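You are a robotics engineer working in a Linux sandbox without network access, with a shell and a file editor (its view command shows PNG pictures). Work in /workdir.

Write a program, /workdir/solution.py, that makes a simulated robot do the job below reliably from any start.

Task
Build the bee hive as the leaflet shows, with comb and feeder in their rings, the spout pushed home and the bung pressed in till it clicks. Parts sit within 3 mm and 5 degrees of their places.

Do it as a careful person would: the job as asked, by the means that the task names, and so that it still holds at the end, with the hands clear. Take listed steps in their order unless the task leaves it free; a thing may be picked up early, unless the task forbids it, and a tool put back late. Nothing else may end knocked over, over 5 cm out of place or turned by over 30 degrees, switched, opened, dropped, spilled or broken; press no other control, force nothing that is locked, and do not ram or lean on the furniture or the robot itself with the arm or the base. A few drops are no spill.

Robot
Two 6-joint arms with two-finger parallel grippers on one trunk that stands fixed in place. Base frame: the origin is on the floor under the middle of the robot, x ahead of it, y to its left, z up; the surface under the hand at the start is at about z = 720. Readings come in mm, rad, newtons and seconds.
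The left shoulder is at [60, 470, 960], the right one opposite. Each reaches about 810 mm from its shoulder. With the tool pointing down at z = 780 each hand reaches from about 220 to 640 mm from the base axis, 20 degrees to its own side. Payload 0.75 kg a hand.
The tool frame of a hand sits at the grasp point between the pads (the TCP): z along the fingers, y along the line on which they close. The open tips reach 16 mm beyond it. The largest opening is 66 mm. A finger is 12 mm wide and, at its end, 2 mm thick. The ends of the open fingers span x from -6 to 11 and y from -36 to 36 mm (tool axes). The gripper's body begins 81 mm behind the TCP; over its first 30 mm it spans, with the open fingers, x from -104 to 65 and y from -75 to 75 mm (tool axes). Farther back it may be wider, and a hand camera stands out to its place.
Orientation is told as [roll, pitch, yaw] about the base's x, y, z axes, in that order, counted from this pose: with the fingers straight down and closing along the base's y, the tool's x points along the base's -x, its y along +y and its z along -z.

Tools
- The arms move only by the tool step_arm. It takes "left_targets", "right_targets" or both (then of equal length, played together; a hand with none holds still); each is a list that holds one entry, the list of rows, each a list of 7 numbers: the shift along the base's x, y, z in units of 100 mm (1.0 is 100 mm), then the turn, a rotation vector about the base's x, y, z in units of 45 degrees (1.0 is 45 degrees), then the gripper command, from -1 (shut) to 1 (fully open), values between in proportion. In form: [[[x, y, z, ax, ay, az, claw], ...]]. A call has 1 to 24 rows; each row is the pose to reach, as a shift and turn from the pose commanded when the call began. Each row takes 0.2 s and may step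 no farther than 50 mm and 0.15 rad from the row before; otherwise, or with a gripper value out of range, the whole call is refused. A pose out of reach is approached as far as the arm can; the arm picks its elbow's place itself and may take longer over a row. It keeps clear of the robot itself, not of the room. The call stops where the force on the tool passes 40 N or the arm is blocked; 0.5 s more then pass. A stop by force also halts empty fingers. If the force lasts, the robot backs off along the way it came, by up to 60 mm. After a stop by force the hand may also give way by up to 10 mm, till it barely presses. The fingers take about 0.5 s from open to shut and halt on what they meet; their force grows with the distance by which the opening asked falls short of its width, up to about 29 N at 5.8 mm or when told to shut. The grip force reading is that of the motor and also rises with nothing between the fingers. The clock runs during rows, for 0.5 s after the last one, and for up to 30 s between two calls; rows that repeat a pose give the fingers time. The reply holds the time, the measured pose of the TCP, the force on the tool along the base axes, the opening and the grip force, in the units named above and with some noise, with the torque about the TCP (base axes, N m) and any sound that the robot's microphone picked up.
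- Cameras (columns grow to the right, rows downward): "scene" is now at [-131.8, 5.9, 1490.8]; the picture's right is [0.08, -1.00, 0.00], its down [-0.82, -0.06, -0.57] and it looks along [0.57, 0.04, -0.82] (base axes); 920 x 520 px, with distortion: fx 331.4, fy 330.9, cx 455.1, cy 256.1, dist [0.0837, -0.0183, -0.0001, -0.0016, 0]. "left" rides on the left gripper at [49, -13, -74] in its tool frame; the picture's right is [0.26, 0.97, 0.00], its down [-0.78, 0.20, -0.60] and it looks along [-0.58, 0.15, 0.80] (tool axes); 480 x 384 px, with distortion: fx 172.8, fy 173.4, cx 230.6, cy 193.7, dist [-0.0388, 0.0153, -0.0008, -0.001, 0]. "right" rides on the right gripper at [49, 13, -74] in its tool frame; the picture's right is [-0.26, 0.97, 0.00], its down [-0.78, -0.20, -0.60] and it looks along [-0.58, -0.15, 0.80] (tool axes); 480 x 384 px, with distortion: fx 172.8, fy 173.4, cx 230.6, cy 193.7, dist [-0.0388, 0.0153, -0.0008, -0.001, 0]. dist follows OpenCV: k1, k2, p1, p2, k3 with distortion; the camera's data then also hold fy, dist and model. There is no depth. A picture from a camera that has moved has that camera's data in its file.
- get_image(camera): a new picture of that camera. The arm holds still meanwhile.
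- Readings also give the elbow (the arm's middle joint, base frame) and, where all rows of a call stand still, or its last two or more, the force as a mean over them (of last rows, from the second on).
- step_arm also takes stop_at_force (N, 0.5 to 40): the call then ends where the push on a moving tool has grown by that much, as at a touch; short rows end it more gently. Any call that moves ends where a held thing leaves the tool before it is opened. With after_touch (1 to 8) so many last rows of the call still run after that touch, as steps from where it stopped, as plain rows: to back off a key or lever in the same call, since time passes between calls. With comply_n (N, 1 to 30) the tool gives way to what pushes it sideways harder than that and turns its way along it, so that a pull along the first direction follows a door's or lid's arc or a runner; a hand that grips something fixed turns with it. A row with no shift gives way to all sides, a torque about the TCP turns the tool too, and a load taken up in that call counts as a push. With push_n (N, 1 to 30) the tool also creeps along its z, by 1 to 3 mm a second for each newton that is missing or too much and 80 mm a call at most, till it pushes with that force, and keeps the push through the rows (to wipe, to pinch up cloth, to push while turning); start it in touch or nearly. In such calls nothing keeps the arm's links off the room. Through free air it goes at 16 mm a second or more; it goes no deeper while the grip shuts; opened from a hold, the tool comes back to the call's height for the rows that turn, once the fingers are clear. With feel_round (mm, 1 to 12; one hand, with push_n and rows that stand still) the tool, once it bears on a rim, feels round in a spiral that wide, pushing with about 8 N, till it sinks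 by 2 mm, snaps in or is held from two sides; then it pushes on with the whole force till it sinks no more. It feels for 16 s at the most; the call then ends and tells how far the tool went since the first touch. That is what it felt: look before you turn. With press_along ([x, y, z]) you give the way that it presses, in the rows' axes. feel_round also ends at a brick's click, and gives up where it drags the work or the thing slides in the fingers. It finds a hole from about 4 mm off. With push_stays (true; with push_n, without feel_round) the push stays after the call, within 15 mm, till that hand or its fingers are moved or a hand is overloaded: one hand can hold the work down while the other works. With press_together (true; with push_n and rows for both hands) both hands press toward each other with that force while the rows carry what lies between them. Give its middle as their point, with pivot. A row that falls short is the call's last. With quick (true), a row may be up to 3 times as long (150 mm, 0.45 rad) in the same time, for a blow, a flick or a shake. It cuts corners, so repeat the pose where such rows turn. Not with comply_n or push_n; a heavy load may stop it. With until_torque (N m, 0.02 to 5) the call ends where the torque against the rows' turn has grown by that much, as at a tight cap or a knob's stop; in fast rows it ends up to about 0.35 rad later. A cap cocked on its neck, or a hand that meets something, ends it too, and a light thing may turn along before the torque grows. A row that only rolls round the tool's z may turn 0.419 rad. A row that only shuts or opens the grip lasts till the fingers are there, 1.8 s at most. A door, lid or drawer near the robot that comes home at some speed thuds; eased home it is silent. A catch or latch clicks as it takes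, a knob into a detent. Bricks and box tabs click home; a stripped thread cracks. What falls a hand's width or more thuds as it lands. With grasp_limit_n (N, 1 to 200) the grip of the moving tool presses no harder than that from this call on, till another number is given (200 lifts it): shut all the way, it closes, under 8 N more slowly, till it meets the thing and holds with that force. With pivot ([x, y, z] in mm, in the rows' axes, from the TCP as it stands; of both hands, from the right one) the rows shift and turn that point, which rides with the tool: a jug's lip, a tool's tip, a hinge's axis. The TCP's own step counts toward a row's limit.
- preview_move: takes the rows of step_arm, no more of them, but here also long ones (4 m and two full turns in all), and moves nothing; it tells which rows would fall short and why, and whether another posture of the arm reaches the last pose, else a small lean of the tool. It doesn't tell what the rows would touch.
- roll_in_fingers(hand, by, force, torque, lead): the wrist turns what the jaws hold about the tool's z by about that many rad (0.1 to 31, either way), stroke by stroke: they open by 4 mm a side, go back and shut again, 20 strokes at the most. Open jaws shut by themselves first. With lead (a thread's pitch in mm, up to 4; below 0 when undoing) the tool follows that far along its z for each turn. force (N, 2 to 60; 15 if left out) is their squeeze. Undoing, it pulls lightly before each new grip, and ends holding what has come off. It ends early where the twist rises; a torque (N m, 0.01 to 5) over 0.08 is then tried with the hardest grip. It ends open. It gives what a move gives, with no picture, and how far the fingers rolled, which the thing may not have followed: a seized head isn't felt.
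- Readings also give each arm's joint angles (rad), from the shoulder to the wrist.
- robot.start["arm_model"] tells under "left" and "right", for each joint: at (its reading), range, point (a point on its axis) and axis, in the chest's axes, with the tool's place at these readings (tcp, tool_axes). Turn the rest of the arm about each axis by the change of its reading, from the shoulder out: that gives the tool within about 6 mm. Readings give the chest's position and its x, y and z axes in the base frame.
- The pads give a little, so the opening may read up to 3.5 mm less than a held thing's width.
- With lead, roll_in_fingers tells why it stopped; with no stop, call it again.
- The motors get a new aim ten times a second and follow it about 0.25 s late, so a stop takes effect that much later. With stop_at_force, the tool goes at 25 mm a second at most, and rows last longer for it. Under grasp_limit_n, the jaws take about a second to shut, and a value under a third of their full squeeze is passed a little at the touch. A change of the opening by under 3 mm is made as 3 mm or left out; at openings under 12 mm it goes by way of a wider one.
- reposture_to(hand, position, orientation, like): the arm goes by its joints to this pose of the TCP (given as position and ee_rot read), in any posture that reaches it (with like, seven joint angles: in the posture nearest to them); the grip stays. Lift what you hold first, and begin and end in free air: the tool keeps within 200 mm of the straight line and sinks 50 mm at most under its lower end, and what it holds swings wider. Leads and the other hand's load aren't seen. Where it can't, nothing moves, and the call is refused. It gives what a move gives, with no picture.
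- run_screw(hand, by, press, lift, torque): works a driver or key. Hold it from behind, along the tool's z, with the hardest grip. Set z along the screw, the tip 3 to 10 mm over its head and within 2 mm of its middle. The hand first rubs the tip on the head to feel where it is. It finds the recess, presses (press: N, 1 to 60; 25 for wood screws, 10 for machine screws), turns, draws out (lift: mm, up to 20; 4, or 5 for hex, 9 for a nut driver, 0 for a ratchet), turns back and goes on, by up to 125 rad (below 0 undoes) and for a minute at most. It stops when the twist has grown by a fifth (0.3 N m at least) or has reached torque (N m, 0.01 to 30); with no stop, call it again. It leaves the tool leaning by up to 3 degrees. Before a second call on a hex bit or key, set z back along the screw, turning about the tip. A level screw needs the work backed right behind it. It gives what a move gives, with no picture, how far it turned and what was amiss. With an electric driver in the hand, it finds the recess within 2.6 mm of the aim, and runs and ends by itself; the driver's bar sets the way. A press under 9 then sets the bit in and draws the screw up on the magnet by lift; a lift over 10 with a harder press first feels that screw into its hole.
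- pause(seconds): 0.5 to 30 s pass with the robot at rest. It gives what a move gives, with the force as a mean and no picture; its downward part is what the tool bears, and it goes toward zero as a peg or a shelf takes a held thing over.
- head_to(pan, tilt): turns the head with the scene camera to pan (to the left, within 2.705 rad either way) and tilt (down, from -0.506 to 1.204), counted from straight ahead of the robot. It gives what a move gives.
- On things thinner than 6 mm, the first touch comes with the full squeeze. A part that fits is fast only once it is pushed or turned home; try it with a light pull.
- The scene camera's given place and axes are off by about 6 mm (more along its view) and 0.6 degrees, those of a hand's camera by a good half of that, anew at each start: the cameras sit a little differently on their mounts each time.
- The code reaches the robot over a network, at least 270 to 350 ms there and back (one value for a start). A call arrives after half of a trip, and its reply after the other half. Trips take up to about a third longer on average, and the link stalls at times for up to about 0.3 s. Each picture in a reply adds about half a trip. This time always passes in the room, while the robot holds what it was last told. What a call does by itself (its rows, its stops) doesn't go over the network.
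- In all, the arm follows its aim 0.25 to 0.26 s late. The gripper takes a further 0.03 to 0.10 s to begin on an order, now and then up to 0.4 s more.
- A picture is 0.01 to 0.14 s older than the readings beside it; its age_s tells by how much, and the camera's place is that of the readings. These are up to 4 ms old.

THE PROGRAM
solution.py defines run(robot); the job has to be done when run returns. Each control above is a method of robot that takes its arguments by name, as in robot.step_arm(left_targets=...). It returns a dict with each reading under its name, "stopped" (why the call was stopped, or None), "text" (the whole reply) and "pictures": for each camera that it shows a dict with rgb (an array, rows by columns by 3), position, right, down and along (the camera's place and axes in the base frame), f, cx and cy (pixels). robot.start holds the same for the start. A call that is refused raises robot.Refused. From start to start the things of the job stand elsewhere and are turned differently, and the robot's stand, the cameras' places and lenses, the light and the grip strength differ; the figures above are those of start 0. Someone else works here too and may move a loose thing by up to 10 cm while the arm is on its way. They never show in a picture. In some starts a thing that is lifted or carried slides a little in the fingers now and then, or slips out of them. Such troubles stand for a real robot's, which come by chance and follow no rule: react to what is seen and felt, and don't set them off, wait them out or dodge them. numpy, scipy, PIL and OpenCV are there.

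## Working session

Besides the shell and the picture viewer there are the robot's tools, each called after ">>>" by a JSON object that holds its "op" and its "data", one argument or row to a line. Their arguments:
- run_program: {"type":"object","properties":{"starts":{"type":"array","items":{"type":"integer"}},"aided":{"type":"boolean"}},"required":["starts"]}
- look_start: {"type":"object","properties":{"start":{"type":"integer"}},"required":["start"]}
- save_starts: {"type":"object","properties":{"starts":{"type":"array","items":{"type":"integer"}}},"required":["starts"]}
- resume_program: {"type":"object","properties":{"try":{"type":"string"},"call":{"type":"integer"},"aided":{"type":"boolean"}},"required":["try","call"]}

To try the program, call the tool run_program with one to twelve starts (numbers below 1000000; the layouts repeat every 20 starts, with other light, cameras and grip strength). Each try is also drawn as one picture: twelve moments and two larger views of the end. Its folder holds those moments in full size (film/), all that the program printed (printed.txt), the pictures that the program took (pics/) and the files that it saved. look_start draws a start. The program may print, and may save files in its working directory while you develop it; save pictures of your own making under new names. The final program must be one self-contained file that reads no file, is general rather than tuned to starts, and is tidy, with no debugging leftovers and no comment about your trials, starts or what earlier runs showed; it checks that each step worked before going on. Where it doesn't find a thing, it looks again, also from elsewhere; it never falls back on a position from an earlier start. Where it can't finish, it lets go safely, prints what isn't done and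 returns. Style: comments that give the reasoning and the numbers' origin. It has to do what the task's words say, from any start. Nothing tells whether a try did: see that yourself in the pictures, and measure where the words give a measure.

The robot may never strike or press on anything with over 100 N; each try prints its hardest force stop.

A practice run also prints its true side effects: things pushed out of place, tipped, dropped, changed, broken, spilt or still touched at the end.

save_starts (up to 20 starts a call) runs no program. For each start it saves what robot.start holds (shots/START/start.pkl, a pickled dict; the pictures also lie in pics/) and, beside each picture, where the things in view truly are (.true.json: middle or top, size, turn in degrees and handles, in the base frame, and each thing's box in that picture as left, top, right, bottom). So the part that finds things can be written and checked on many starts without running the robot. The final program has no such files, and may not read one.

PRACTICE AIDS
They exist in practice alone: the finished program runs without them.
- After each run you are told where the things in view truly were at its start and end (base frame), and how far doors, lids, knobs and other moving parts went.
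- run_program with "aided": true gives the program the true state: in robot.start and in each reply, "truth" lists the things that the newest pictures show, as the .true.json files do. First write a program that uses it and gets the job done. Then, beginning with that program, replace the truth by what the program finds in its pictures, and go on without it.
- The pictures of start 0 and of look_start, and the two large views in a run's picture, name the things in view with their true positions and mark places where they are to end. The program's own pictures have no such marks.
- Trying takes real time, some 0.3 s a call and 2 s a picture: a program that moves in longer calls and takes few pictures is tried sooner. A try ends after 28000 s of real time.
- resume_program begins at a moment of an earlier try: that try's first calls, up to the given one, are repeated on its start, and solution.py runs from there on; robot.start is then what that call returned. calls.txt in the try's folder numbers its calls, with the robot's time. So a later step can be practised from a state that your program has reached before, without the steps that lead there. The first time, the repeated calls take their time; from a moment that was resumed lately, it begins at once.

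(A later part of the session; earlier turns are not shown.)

```bash
cd /workdir/dev; ./n.sh 036_start266 70 260 | cut -c1-150 | grep -i "blue\|===\|SOUND" | head -70; ./n.sh 036_start225 334 352 | cut -c1-150 | head -30
```

```text
[79] === step 2 lay_floor t=238 cpu=71
[94] === step 3 ('comb',) t=276 cpu=74
[120] === step 4 ('blue frame',) t=335 cpu=81
[122]   track left blue frame FAIL met 0.55 sc 0.69 sh 1.00 chi 93 r [ 4.6 -6.5  0.5] [-3.4 -3.1  0. ]
[122]   search left blue frame [(0.28, [374.0, 486.0, 724.0], 1), (0.27, [360.0, 385.0, 724.0], 1)]
[122]   track left blue frame FAIL met 0.27 sc 0.28 sh 0.53 chi -1
[122]   track left blue frame FAIL met 0.59 sc 0.69 sh 1.00 chi 129 r [  3.5 -14.7   0.7] [-3.8 -3.7  5. ]
[122]   track left blue frame FAIL met 0.23 sc 0.28 sh 0.50 chi -1
[126]   track right blue frame FAIL met 0.61 sc 0.65 sh 1.00 chi 57 r [ 3.  -2.1 -0.7] [-2.3 -2.5  0.1]
[126]   search right blue frame [(0.49, [361.0, 382.0, 724.0], 1), (0.48, [362.0, 382.0, 724.0], 1)]
[126]   track right blue frame FAIL met 0.64 sc 0.66 sh 1.00 chi 82 r [ 3.2 -1.9 -0.6] [-2.9 -2.9 -1.4]
[126]   track right blue frame FAIL met 0.64 sc 0.66 sh 1.00 chi 82 r [ 2.5 -1.7 -0.6] [-2.9 -2.9 -1.4]
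[126]   track right blue frame FAIL met 0.64 sc 0.66 sh 1.00 chi 82 r [ 4.  -1.1 -0.6] [-2.9 -2.9 -1.4]
[126]   track right blue frame FAIL met 0.62 sc 0.65 sh 1.00 chi 82 r [-1.6 -1.5 -0.6] [-3.  -2.9 -3.9]
[129]   search scene blue frame [(0.49, [361.0, 379.0, 724.0], 1), (0.37, [358.0, 381.0, 724.0], 1)]
[131]   track left blue frame FAIL met 0.54 sc 0.69 sh 0.99 chi 99 r [ 4.3 -4.9  1. ] [-3.5 -2.9 -0.6]
[131]   search left blue frame [(0.3, [467.0, 388.0, 724.0], 1), (0.19, [348.0, 377.0, 724.0], 1)]
[134]   track left blue frame FAIL met 0.16 sc 0.07 sh 0.97 chi -1
[134]   search left blue frame [(0.53, [358.0, 378.0, 724.0], 1), (0.52, [358.0, 379.0, 724.0], 1)]
[134]   track left blue frame FAIL met 0.55 sc 0.67 sh 0.59 chi 91 r [ 1.1  0.2 -2.7] [-3.2 -2.8  0.6]
[134]   track left blue frame FAIL met 0.56 sc 0.67 sh 0.59 chi 95 r [ 1.1 -0.9 -2.6] [-3.2 -2.8  0.6]
[134]   track left blue frame FAIL met 0.56 sc 0.67 sh 0.59 chi 93 r [ 1.4 -0.6 -2.6] [-3.2 -2.8  0.6]
[134]   track left blue frame FAIL met 0.56 sc 0.67 sh 0.59 chi 91 r [ 0.9  0.3 -2.9] [-3.1 -2.9  0.6]
[137]   search left blue frame [(0.64, [360.0, 378.0, 724.0], 1), (0.63, [360.0, 377.0, 724.0], 1)]
[139]   track left blue frame FAIL met 0.64 sc 0.52 sh 0.98 chi 98 r [ 2.1 -1.9 -0.8] [-2.6 -2.9  0.2]
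[139]   search left blue frame [(0.36, [363.0, 381.0, 724.0], 1), (0.3, [362.0, 380.0, 724.0], 1)]
[139]   track left blue frame FAIL met 0.69 sc 0.53 sh 0.97 chi 99 r [ 0.6 -2.7 -0.6] [-2.8 -2.9  0.8]
[139]   track left blue frame FAIL met 0.70 sc 0.53 sh 0.97 chi 100 r [ 1.2 -2.3 -0.7] [-2.7 -3.   0.9]
[139]   track left blue frame FAIL met 0.70 sc 0.53 sh 0.97 chi 99 r [ 1.  -1.8 -0.6] [-2.8 -2.9  0.8]
[139]   track left blue frame FAIL met 0.69 sc 0.53 sh 0.97 chi 100 r [-1.7 -2.8 -0.6] [-2.8 -2.9 -1.7]
[143]   track right blue frame FAIL met 0.57 sc 0.65 sh 1.00 chi 78 r [ 2.3 -0.7 -0.5] [-2.8 -2.9  0.4]
[143]   search right blue frame [(0.48, [360.0, 381.0, 724.0], 1), (0.47, [361.0, 382.0, 724.0], 1)]
[143]   track right blue frame FAIL met 0.65 sc 0.67 sh 1.00 chi 84 r [ 3.9 -1.2 -0.5] [-2.9 -2.9 -1.4]
[143]   track right blue frame FAIL met 0.65 sc 0.67 sh 1.00 chi 84 r [ 3.4 -2.4 -0.5] [-3.  -2.9 -1.4]
[143]   track right blue frame FAIL met 0.65 sc 0.67 sh 1.00 chi 84 r [ 1.2 -2.1 -0.5] [-2.9 -3.   1.1]
[143]   track right blue frame FAIL met 0.63 sc 0.66 sh 1.00 chi 83 r [-0.4 -3.1 -0.5] [-2.9 -2.9 -1.4]
[147]   search left blue frame [(0.17, [510.0, 62.0, 724.0], 1), (0.16, [510.0, 61.0, 724.0], 1)]
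[150]   search right blue frame [(0.19, [396.0, -292.0, 724.0], 1), (0.13, [411.0, -293.0, 724.0], 1)]
[152]   search right blue frame [(0.16, [312.0, -76.0, 724.0], 1), (0.15, [448.0, -245.0, 724.0], 1)]
[152] SETBACK the blue frame is nowhere to be seen
[154]   search scene blue frame [(0.49, [361.0, 380.0, 724.0], 1), (0.49, [361.0, 380.0, 724.0], 1)]
[154] === step 4 ('blue frame',) t=444 cpu=108
[156]   track left blue frame FAIL met 0.66 sc 0.53 sh 0.98 chi 94 r [ 2.8 -3.5 -1. ] [-3.1 -2.9 -0.6]
[156]   search left blue frame [(0.38, [361.0, 381.0, 724.0], 1), (0.38, [360.0, 380.0, 724.0], 1)]
[156]   track left blue frame FAIL met 0.66 sc 0.53 sh 0.98 chi 85 r [ 1.2 -3.9 -1. ] [-3.2 -2.9 -1.9]
[156]   track left blue frame FAIL met 0.66 sc 0.53 sh 0.98 chi 85 r [ 1.9 -2.5 -1. ] [-3.2 -2.9 -1.9]
[156]   track left blue frame FAIL met 0.66 sc 0.53 sh 0.98 chi 85 r [ 1.5 -3.5 -1. ] [-3.2 -2.9 -1.9]
[156]   track left blue frame FAIL met 0.66 sc 0.53 sh 0.98 chi 86 r [ 1.7 -0.4 -1. ] [-3.3 -2.8 -5.9]
[160]   track right blue frame FAIL met 0.62 sc 0.66 sh 1.00 chi 55 r [ 3.2 -1.9 -0.5] [-2.8 -2.9 -0.1]
[160]   search right blue frame [(0.51, [361.0, 381.0, 724.0], 1), (0.49, [361.0, 383.0, 724.0], 1)]
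[160]   track right blue frame FAIL met 0.65 sc 0.68 sh 1.00 chi 54 r [ 3.7 -1.7 -0.4] [-3.  -2.9 -1.4]
[160]   track right blue frame FAIL met 0.65 sc 0.67 sh 1.00 chi 54 r [ 3.1 -3.1 -0.4] [-2.9 -2.9 -1.4]
[160]   track right blue frame FAIL met 0.65 sc 0.67 sh 1.00 chi 54 r [ 4.1 -2.6 -0.4] [-3.  -2.9 -1.4]
[160]   track right blue frame FAIL met 0.65 sc 0.68 sh 1.00 chi 54 r [ 2.3 -2.9 -0.4] [-2.9 -3.   1.1]
[162]   search scene blue frame [(0.49, [361.0, 381.0, 724.0], 1), (0.42, [361.0, 379.0, 724.0], 1)]
[164]   track left blue frame FAIL met 0.64 sc 0.73 sh 0.98 chi 82 r [ 1.9 -3.5 -1.1] [-3.5 -2.5 -0.2]
[164]   search left blue frame [(0.51, [360.0, 379.0, 724.0], 1), (0.51, [361.0, 380.0, 724.0], 1)]
[164]   track left blue frame FAIL met 0.65 sc 0.73 sh 0.98 chi 82 r [ 1.1 -1.8 -1.1] [-3.5 -2.6 -1.7]
[164]   track left blue frame FAIL met 0.66 sc 0.73 sh 0.98 chi 81 r [ 0.6 -2.  -1. ] [-3.6 -2.6 -1.7]
[164]   track left blue frame FAIL met 0.64 sc 0.73 sh 0.98 chi 79 r [ 1.  -1.5 -1.2] [-3.5 -2.5 -1.7]
[164]   track left blue frame FAIL met 0.66 sc 0.73 sh 0.98 chi 82 r [ 0.7 -1.9 -1. ] [-3.6 -2.6 -1.7]
[168]   track right blue frame FAIL met 0.63 sc 0.66 sh 1.00 chi 53 r [ 2.6 -1.8 -0.5] [-2.8 -2.9  0.1]
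[168]   search right blue frame [(0.5, [361.0, 381.0, 724.0], 1), (0.49, [361.0, 383.0, 724.0], 1)]
[168]   track right blue frame FAIL met 0.65 sc 0.68 sh 1.00 chi 54 r [ 3.6 -1.4 -0.4] [-2.9 -3.  -1.4]
[168]   track right blue frame FAIL met 0.65 sc 0.68 sh 1.00 chi 54 r [ 2.7 -2.9 -0.4] [-2.9 -3.  -1.4]
[168]   track right blue frame FAIL met 0.65 sc 0.68 sh 1.00 chi 54 r [ 4.  -1.6 -0.4] [-2.9 -3.  -1.4]
[168]   track right blue frame FAIL met 0.65 sc 0.68 sh 1.00 chi 54 r [ 4.  -1.4 -0.4] [-2.9 -3.  -1.4]
[171]   search left blue frame [(0.63, [360.0, 378.0, 724.0], 1), (0.62, [360.0, 379.0, 724.0], 1)]
[173]   track left blue frame FAIL met 0.62 sc 0.51 sh 0.98 chi 69 r [ 3.4 -1.8 -0. ] [-2.2 -3.1  0.1]
[173]   search left blue frame [(0.29, [362.0, 383.0, 724.0], 1), (0.29, [364.0, 383.0, 724.0], 1)]
[336] grip right (0, 200) 26.20 33.00
[340] SOUND heard: thud
[340] STOPPED stopped in row 7 (right hand): the held thing left the tool; the commanded pose is now the measured one
[340] SETBACK the right arm stopped in row 7 (right hand): the held thing left the tool; the commanded pose is now the measured one
[341]   to_go bung [ -61.5 -217.5  -27.8]
[342] grip right (14.0,) 14.10 0.10
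[346] === step 11 ('bung',) t=790 cpu=74
[348]   search right bung [(0.28, [338.0, -221.0, 732.0], 0), (0.26, [338.0, -139.0, 732.0], 0)]
[348]   track right bung FAIL met 0.28 sc 0.22 sh 1.00 chi -1
[348]   track right bung FAIL met 0.28 sc 0.21 sh 1.00 chi -1
[348]   track right bung FAIL met 0.10 sc 0.02 sh 1.00 chi -1
[348]   track right bung FAIL met 0.10 sc 0.02 sh 1.00 chi -1
[348]   track right bung FAIL met 0.09 sc 0.00 sh 1.00 chi -1
[348]   track right bung FAIL met 0.13 sc 0.02 sh 1.00 chi -1
[348]   track right bung FAIL met 0.10 sc 0.02 sh 1.00 chi -1
[348]   track right bung FAIL met 0.17 sc 0.02 sh 1.00 chi -1
[348]   track right bung FAIL met 0.11 sc 0.02 sh 1.00 chi -1
[348]   track right bung FAIL met 0.10 sc 0.02 sh 1.00 chi -1
[348]   track right bung FAIL met 0.10 sc 0.02 sh 1.00 chi -1
[348]   track right bung FAIL met 0.10 sc 0.02 sh 1.00 chi -1
[348]   track right bung FAIL met 0.10 sc 0.02 sh 1.00 chi -1
[348]   track right bung FAIL met 0.10 sc 0.02 sh 1.00 chi -1
[348]   track right bung FAIL met 0.09 sc 0.02 sh 1.00 chi -1
[348]   track right bung FAIL met 0.10 sc 0.03 sh 1.00 chi -1
[348]   track right bung FAIL met 0.10 sc 0.02 sh 1.00 chi -1
[348]   track right bung FAIL met 0.09 sc 0.02 sh 1.00 chi -1
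[348]   track right bung FAIL met 0.10 sc 0.02 sh 1.00 chi -1
[348]   track right bung FAIL met 0.31 sc 0.02 sh 1.00 chi -1
[348]   track right bung FAIL met 0.06 sc 0.01 sh 1.00 chi -1
[348]   track right bung FAIL met 0.10 sc 0.00 sh 1.00 chi -1
```

```bash
cd /workdir/dev; export OMP_NUM_THREADS=1; cat > k45.py <<'EOF'
"""scores of true and false fits of small parts in the survey; things moved by others"""
from lib import *
import re
rows=[]; moved=[]
for d in sorted(glob.glob('/workdir/runs/0[23]*/log.pkl')):
    run=d.split('/')[3]
    if run<'025': continue
    R=Run(run); lines=[l for l in open(R.dir+'/notes.txt') if re.search(r'\]   track ',l)]
    if len(lines)!=len(R.tracks): continue
    end=min([e['n'] for e in R.log if e['kind']=='state' and e['step']>0],default=0)
    truth={}; first_={}
    calls=[e for e in R.log if e['kind']=='call' and e['rep'].get('truth')]
    grips=min([e['n'] for e in R.log if e['kind']=='call' and 'grasp_limit_n' in e['kw']],default=9999)
    for e in calls:
        for t in e['rep']['truth']:
            if 'yellow' in t['name'] or t['name'] not in NAMES or e['n']>grips: continue
            c=np.array(t['centre']); f=first_.setdefault(t['name'],c)
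            if norm(c-f)>8: moved.append((run,e['n'],t['name'],int(norm(c-f)),t.get('tilt'))); first_[t['name']]=c
    for e,l in zip(R.tracks,lines):
        if e['n']>end or e['cam']=='scene' or e['name'] not in ('spout','bung','feeder','comb') or ' ok ' not in l: continue
        tr=[t for c in calls if c['n']<=e['n'] for t in c['rep']['truth'] if NAMES.get(t['name'])==e['name']]
        if not tr: continue
        w=R.world(e); c=apply(w.pose(e['cam']+' camera')@e['T'],SHAPES[e['name']].centre)
        m=re.search(r'met (\S+) sc (\S+) sh (\S+)',l)
        rows.append((e['name'],norm(c-tr[-1]['centre'])<40,*map(float,m.groups()),run,e['n']))
for n in ('spout','bung','feeder','comb'):
    for ok in (True,False):
        A=np.array([r[2:5] for r in rows if r[0]==n and r[1]==ok])
        if len(A): print(n,ok,len(A),'met',np.percentile(A[:,0],[0,5,25,50,95,100]),'sc',np.percentile(A[:,1],[0,5,25,50,95,100]))
print([r[2:] for r in rows if r[1] and r[3]<0.25])
print(moved)
EOF
python3 k45.py
```

```text
spout True 123 met [0.31 0.33 0.41 0.48 0.6  0.64] sc [0.09 0.23 0.32 0.37 0.48 0.51]
spout False 101 met [0.3  0.34 0.4  0.46 0.62 0.65] sc [0.06 0.16 0.2  0.23 0.35 0.46]
bung True 100 met [0.3  0.4  0.49 0.54 0.65 0.69] sc [0.29 0.32 0.49 0.55 0.72 0.75]
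bung False 6 met [0.32 0.34 0.41 0.42 0.44 0.44] sc [0.31 0.31 0.33 0.42 0.51 0.53]
feeder True 104 met [0.39 0.43 0.55 0.65 0.78 0.81] sc [0.43 0.49 0.59 0.63 0.73 0.78]
comb True 116 met [0.27 0.32 0.39 0.46 0.59 0.65] sc [0.19 0.31 0.43 0.5  0.6  0.65]
comb False 1 met [0.25 0.25 0.25 0.25 0.25 0.25] sc [0.46 0.46 0.46 0.46 0.46 0.46]
[(0.37, 0.22, 1.0, '027_start41', 100), (0.37, 0.22, 1.0, '027_start41', 100), (0.35, 0.23, 1.0, '027_start41', 116), (0.35, 0.23, 1.0, '027_start41', 116), (0.52, 0.24, 1.0, '028_start54', 21), (0.44, 0.11, 1.0, '029_start104', 17), (0.53, 0.19, 1.0, '029_start110', 14), (0.37, 0.13, 1.0, '029_start111', 17), (0.39, 0.09, 1.0, '029_start111', 67), (0.46, 0.22, 0.76, '036_start274', 43), (0.54, 0.16, 0.82, '036_start274', 122), (0.5, 0.22, 1.0, '036_start274', 161), (0.47, 0.23, 1.0, '036_start274', 269), (0.48, 0.22, 1.0, '036_start274', 269), (0.47, 0.23, 1.0, '036_start274', 354), (0.43, 0.24, 1.0, '036_start274', 395)]
[('025_start40', 14, 'green riser frame', 54, 0), ('025_start40', 18, 'green riser frame', 30, 0), ('026_start34', 18, 'cork bung', 105, 90), ('026_start41', 15, 'green riser frame', 56, 0), ('026_start41', 17, 'green riser frame', 38, 0), ('026_start53', 14, 'wax comb', 8, 0), ('026_start53', 15, 'wax comb', 72, 0), ('027_start49', 22, 'wax comb', 86, 0), ('027_start51', 15, 'green riser frame', 60, 0), ('027_start52', 11, 'green riser frame', 60, 0), ('028_start55', 28, 'hive floor', 79, 0), ('028_start57', 31, 'cork bung', 57, 67), ('028_start69', 31, 'cork bung', 54, 0), ('028_start69', 32, 'cork bung', 39, 0), ('029_start111', 29, 'hive floor', 51, 0), ('036_start208', 18, 'wax comb', 69, 0)]
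```

```bash
cd /workdir/dev; export OMP_NUM_THREADS=1; python3 rq.py 036_start274 45:spout 161:spout 269:spout 395:spout; python3 - <<'EOF'
from lib import *
R=Run('036_start274')
for n in (2,3,6,16,45,47,161,269,395):
    if n not in R.pics: continue
    p=R.pic(n); es=[e for e in R.tracks if e['n']==n and e['name']=='spout' and e['ok']]
    print(n,p.camera,p.cast)
    for e in es[:1]:
        w=R.world(e); si=w.sight(p,'spout'); T=e['T']; ed,co=si.evidence(T,1); sh=p.balance(R.pic(min(k for k,(e2,_) in R.pics.items() if e2['kw']['camera']==p.camera)).cast)
        s=SHAPES['spout']; eye=inv(T)[:3,3]; P=s.spots[:,:3]; ok=((unit(eye-P)*s.spots[:,3:]).sum(1)>0.3)&~s.body.hide(P,eye)
        u,v=np.round(p.pixels(apply(T,P[ok]))).astype(int).T
        print('   edge',ed.max(),'colour',co.max(),[np.percentile(x[v,u],[20,50,80]) for x in sh])
EOF
./n.sh 036_start274 500 600 | cut -c1-130 | grep -v "to_go\|press" | head -50
```

```text
2 left [0.14 0.23 0.16]
3 right [ 0.05  0.07 -0.09]
6 scene [0.   0.04 0.13]
16 left [0.16 0.28 0.26]
45 left [0.14 0.24 0.08]
   edge 0.4838279 colour 0.48065755 [array([-106.97, -103.34,  -99.21]), array([0.45, 0.71, 0.89]), array([4.77, 5.21, 5.35])]
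47 left [0.13 0.18 0.14]
161 left [0.15 0.21 0.25]
269 left [0.15 0.21 0.09]
   edge 0.35428753 colour 0.5525235 [array([-107.34, -104.14, -100.4 ]), array([0.42, 0.67, 0.86]), array([4.8 , 5.22, 5.33])]
395 right [0.05 0.04 0.  ]
   edge 0.33595043 colour 0.64891714 [array([-104.41, -103.83, -103.05]), array([0.66, 0.76, 0.83]), array([5.09, 5.19, 5.25])]
[507]   track right floor FAIL met 0.37 sc 0.04 sh 0.32 chi -1
[507]   miss blue frame [-0.6 -0.6  0.4] 0.32
[508] grip left (31.1,) 31.60 0.00
[511]   track right blue frame FAIL met 0.26 sc 0.36 sh 0.96 chi -1
[511]   track right blue frame FAIL met 0.57 sc 0.55 sh 1.00 chi 56 r [ 3.2 -4.   2.7] [-3.1  1.5  0.1]
[511]   track right blue frame FAIL met 0.56 sc 0.55 sh 1.00 chi 56 r [ 3.2 -4.   2.8] [-3.1  1.5  0.1]
[514]   miss blue frame [-4.4  4.5 -2.9] 2.47
[514] SETBACK the blue frame is not seated
[516]   search scene feeder [(0.37, [512.0, 210.0, 724.0], 1), (0.36, [511.0, 211.0, 724.0], 1)]
[516]   search scene spout [(0.34, [473.0, 259.0, 735.0], 0), (0.34, [476.0, 260.0, 735.0], 0)]
[516]   search scene bung [(0.3, [626.0, -132.0, 724.0], 1), (0.3, [628.0, -135.0, 724.0], 1)]
[516] === step 4 ('blue frame',) t=1864 cpu=610
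[523]   miss blue frame [ 1.6  1.  -0.1] 0.62
[523]   miss blue frame [ 1.6  1.  -0.1] 0.62
[525]   search scene feeder [(0.37, [512.0, 210.0, 724.0], 1), (0.37, [511.0, 211.0, 724.0], 1)]
[525]   search scene spout [(0.33, [473.0, 259.0, 735.0], 0), (0.33, [476.0, 260.0, 735.0], 0)]
[525]   search scene bung [(0.3, [628.0, -135.0, 724.0], 1), (0.3, [626.0, -132.0, 724.0], 1)]
[525] === step 5 ('spout',) t=1889 cpu=613
[527]   miss spout [-28.9 138.8 133.5] 53.04
[527] plan spout left 0.29 G [18.  0. 27.] z [-0.98  0.   -0.17] goal [469. 260. 739.]
[527] plan spout left 0.29 G [18.  0. 27.] z [-0.98  0.   -0.17] goal [469. 260. 739.]
[533] grip left (0, 10) 20.40 9.00
[536] grip left (33.7,) 34.20 0.10
[537] plan spout left 0.92 G [ 9.  0. 35.] z [-0.98  0.   -0.17] goal [446. 258. 739.]
[537] plan spout left 0.76 G [ 9.  0. 35.] z [-0.98  0.   -0.17] goal [438.  70. 768.]
[544] grip left (0, 200) 20.40 33.40
[550]   track right floor FAIL met 0.32 sc 0.08 sh 0.35 chi -1
[550]   track right spout FAIL met 0.29 sc 0.04 sh 0.48 chi -1
[550]   track right spout FAIL met 0.30 sc 0.06 sh 0.52 chi -1
[550]   track right spout FAIL met 0.29 sc 0.04 sh 0.48 chi -1
[555]   track right floor FAIL met 0.35 sc 0.05 sh 0.31 chi -1
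[555] plan blue frame right 1.16 G [ 6. 72. 37.] z [-0.45 -0.45 -0.77] goal [470.  28. 746.]
[568]   track right floor FAIL met 0.36 sc 0.05 sh 0.33 chi -1
[568]   miss spout [-0.  -1.8 11.9] 1.58
[570]   track right floor FAIL met 0.35 sc 0.05 sh 0.34 chi -1
[571] grip left (33.9,) 33.60 0.00
[574] plan blue frame left 0.16 G [ -4. -72.  30.] z [ 0.17 -0.   -0.98] goal [469.  27. 746.]
[582] grip left (0,) 45.40 32.50
[584] grip left (0,) 45.20 33.50
[585] grip left (57.2,) 57.20 0.00
[587]   miss spout [-0.  -0.2  4. ] 1.76
[587] SETBACK the spout is not seated
[589]   search scene feeder [(0.38, [512.0, 210.0, 724.0], 1), (0.37, [511.0, 211.0, 724.0], 1)]
[589]   search scene bung [(0.29, [629.0, -134.0, 724.0], 1), (0.28, [627.0, -132.0, 724.0], 1)]
[589] === step 5 ('spout',) t=2030 cpu=621
[591]   miss spout [ 0.6 -0.   1.3] 1.48
[591] plan blue frame left 0.23 G [  4. -72.  30.] z [-0.17  0.   -0.98] goal [468.  28. 746.]
[598] grip left (0,) 45.20 32.60
[600] grip left (0,) 45.20 32.50Traceback (most recent call last):
  File "/workdir/dev/rq.py", line 10, in <module>
    s,e,si=best; T=e['T']; pts=p.pixels(apply(T,SHAPES[e['name']].skin))
    ^^^^^^
TypeError: cannot unpack non-iterable NoneType object
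```

View /workdir/dev/v.png

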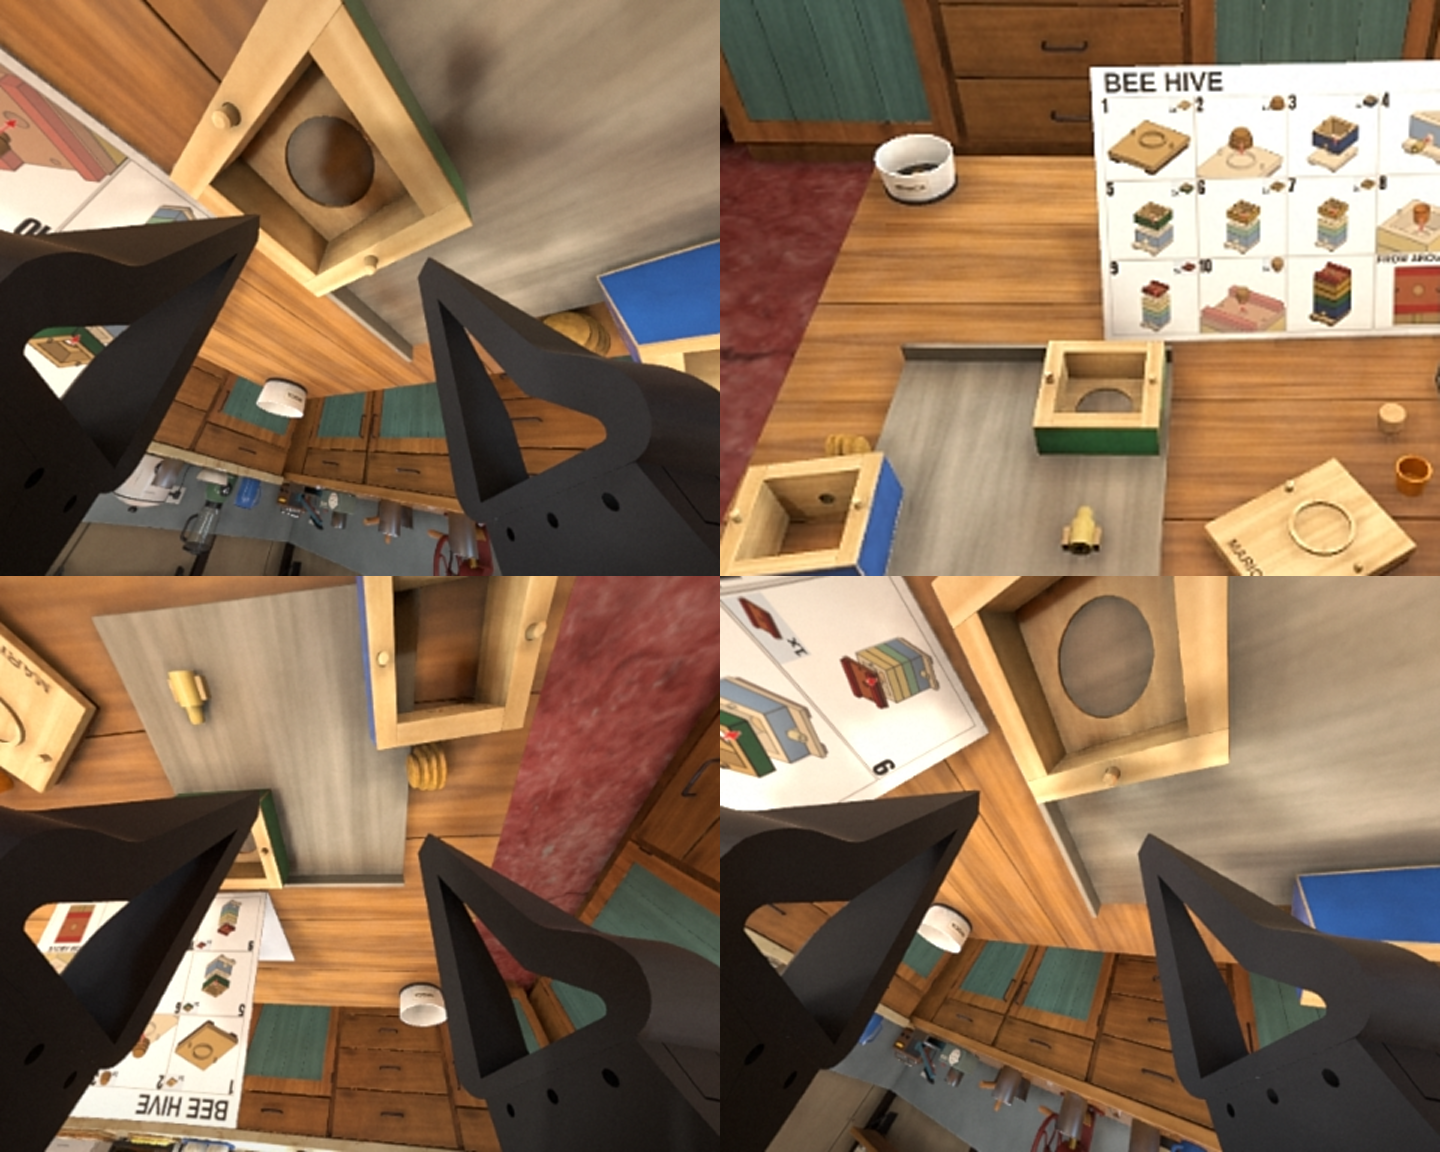

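```bash
cd /workdir/dev; export OMP_NUM_THREADS=1; cat > k46.py <<'EOF'
"""colours of parts at true fits"""
from lib import *
out=[]
runs=[d.split('/')[3] for d in sorted(glob.glob('/workdir/runs/0[23]*/log.pkl')) if d.split('/')[3]>='027'][int(sys.argv[1])::2]
for run in runs:
    R=Run(run); casts={}
    calls=[e for e in R.log if e['kind']=='call' and e['rep'].get('truth')]
    def pic(n):
        e,f=R.pics[n]; p=Picture(e['kw']['camera'],dict(e['pic'],rgb=cv2.imread(f)[:,:,::-1]))
        if p.camera not in casts:
            n0=min(k for k,(e2,_) in R.pics.items() if e2['kw']['camera']==p.camera); e0,f0=R.pics[n0]
            p0=Picture(p.camera,dict(e0['pic'],rgb=cv2.imread(f0)[:,:,::-1])); p0.balance(None); casts[p.camera]=p0.cast
        return p,p.balance(casts[p.camera])
    for name in ('spout','bung','feeder','comb'):
        es={e['n']:e for e in R.tracks if e['name']==name and e['ok'] and e['n'] in R.pics}
        es=list(es.values()); es=es[::max(1,len(es)//6)]
        for e in es:
            tr=[t for c in calls if c['n']==e['n'] for t in c['rep']['truth'] if NAMES.get(t['name'])==name]
            w=R.world(e); T=e['T']; s=SHAPES[name]
            if not tr or norm(apply(w.pose(e['cam']+' camera')@T,s.centre)-tr[0]['centre'])>(40 if e['n']<40 else 15): continue
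            p,sh=pic(e['n']); si=w.sight(p,name); eye=inv(T)[:3,3]; P=s.spots[:,:3]
            f=(unit(eye-P)*s.spots[:,3:]).sum(1)-0.15; ok=(f>0)&~s.body.hide(P,eye)&si.shows(T,P)
            if ok.sum()<5: continue
            u,v=np.round(p.pixels(apply(T,P[ok]))).astype(int).T
            out.append((run,e['n'],name,e['cam'],np.c_[sh[0][v,u],sh[1][v,u],sh[2][v,u],p.rgb[v,u,0]>245,f[ok]]))
pickle.dump(out,open(f'k46_{sys.argv[1]}.pkl','wb'))
EOF
python3 -c "import lib"; python3 k46.py 0 & sleep 1; python3 k46.py 1; wait; python3 - <<'EOF'
from lib import *
out=pickle.load(open('k46_0.pkl','rb'))+pickle.load(open('k46_1.pkl','rb'))
from scipy.optimize import minimize
for name,col in (('spout','straw'),('bung','cork'),('feeder','orange'),('comb','wax')):
    L=[o for o in out if o[2]==name]; A=np.vstack([o[4] for o in L]); A=A[A[:,4]>0.3]
    print(name,len(L),COLOURS[col],'clipped',A[:,3].mean()); print(np.percentile(A[:,:3],[10,25,50,75,90],axis=0).T)
    def ev(m,s):
        r=[]
        for o in L:
            a=o[4]; d=((a[:,:3]-m)/s)**2; t=np.where(a[:,3]>0,.25,1); off=t*t*(d[:,0]+d[:,1])+d[:,2]; r.append((a[:,4]/(1+(off/6)**2)).sum()/a[:,4].sum())
        return np.array(r)
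    m,s=COLOURS[col]; print('  now',np.percentile(ev(m,s),[2,10,25,50,90]))
    r=minimize(lambda x:-np.log(0.1+ev(np.array(m)+x*s,s)).mean(),np.zeros(3),method='Nelder-Mead',options=dict(initial_simplex=np.r_[[0*Z],np.eye(3)*.5])); m2=m+r.x*s
    print('  best',m2,np.percentile(ev(m2,s),[2,10,25,50,90]))
EOF
```

```text
spout 411 ((-106.7, 0.85, 4.7), (1.8, 0.14, 0.45)) clipped 0.027866352419243033
[[-110.94 -109.39 -107.79 -106.05 -105.04]
 [   0.79    0.86    0.94    1.03    1.14]
 [   3.84    4.16    4.54    4.97    5.09]]
  now [0.13 0.38 0.56 0.74 0.91]
  best [-107.87    0.96    4.54] [0.29 0.57 0.69 0.77 0.92]
bung 369 ((-113.2, 0.92, 4.65), (1.8, 0.14, 0.45)) clipped 0.05560690080098583
[[-115.31 -113.71 -112.37 -111.21 -109.52]
 [   0.74    0.81    0.88    1.      1.14]
 [   3.96    4.25    4.65    4.97    5.08]]
  now [0.27 0.47 0.66 0.82 0.95]
  best [-112.27    0.9     4.59] [0.31 0.52 0.67 0.82 0.96]
feeder 393 ((-111, 2.1, 3.9), (2.5, 0.35, 0.4)) clipped 0.005919282511210763
[[-120.32 -115.13 -111.44 -109.06 -107.67]
 [   1.49    1.82    2.06    2.28    2.44]
 [   3.11    3.36    3.6     3.94    4.31]]
  now [0.32 0.44 0.54 0.65 0.83]
  best [-111.33    2.06    3.74] [0.32 0.46 0.56 0.67 0.82]
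comb 477 ((-109.7, 1.18, 4.5), (1.5, 0.2, 0.4)) clipped 0.020579660435602814
[[-111.43 -110.21 -109.28 -108.46 -107.72]
 [   1.05    1.16    1.26    1.36    1.44]
 [   3.91    4.15    4.42    4.69    4.86]]
  now [0.51 0.67 0.78 0.85 0.93]
  best [-109.51    1.25    4.39] [0.56 0.69 0.78 0.86 0.95]
```

```bash
cd /workdir; ls; wc -l src/*.py; ls dev | head -100
```

```text
dev
pics
runs
shots
solution.py
src
src_022
src_024
src_025
src_026
src_027
src_028
src_029
src_030
src_031
start0
   171 src/a_geom.py
   256 src/b_shapes.py
   206 src/c_vision.py
    91 src/d_arm.py
   371 src/e_world.py
   367 src/f_rig.py
  1013 src/g_job.py
  2475 total
bot.py
built.py
c1.py
c2.py
c2.sh
cal007.pkl
comb.pkl
d1.py
d10.py
d2.py
d3.py
d4.py
d5.py
d6.py
d7.py
d8.py
d9.py
drops.py
e1.py
e1_005_start3.pkl
e1_005_start7.pkl
e2.py
e3.py
ed.py
f1.py
f2.py
f3.py
f4.py
feat.pkl
fits_0.pkl
fits_1.pkl
fs.py
g1.pkl
g1.py
g2.pkl
g2.py
g3.py
g4.py
g5.py
g6.py
g7.py
h1.py
h2.py
h3.py
h4.py
i1
i2
k1.py
k10.py
k11.py
k12.py
k13.py
k14.py
k15.py
k16.py
k17.py
k18.py
k19.py
k2.py
k20.py
k21.py
k22.py
k22_0.txt
k23.py
k24.py
k25.py
k26.py
k27.py
k28.py
k29.py
k3.py
k30.py
k30.txt
k30b.txt
k31.py
k32.py
k33.py
k34.py
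k35.py
k36.py
k37.py
k38.py
k39.pkl
k39.py
k4.py
k40.py
k41.py
k42.py
k43.py
k44.py
k45.py
k46.py
k46_0.pkl
k46_1.pkl
k5.py
k6.py
k7.py
k8.py
k9.py
kin.py
```

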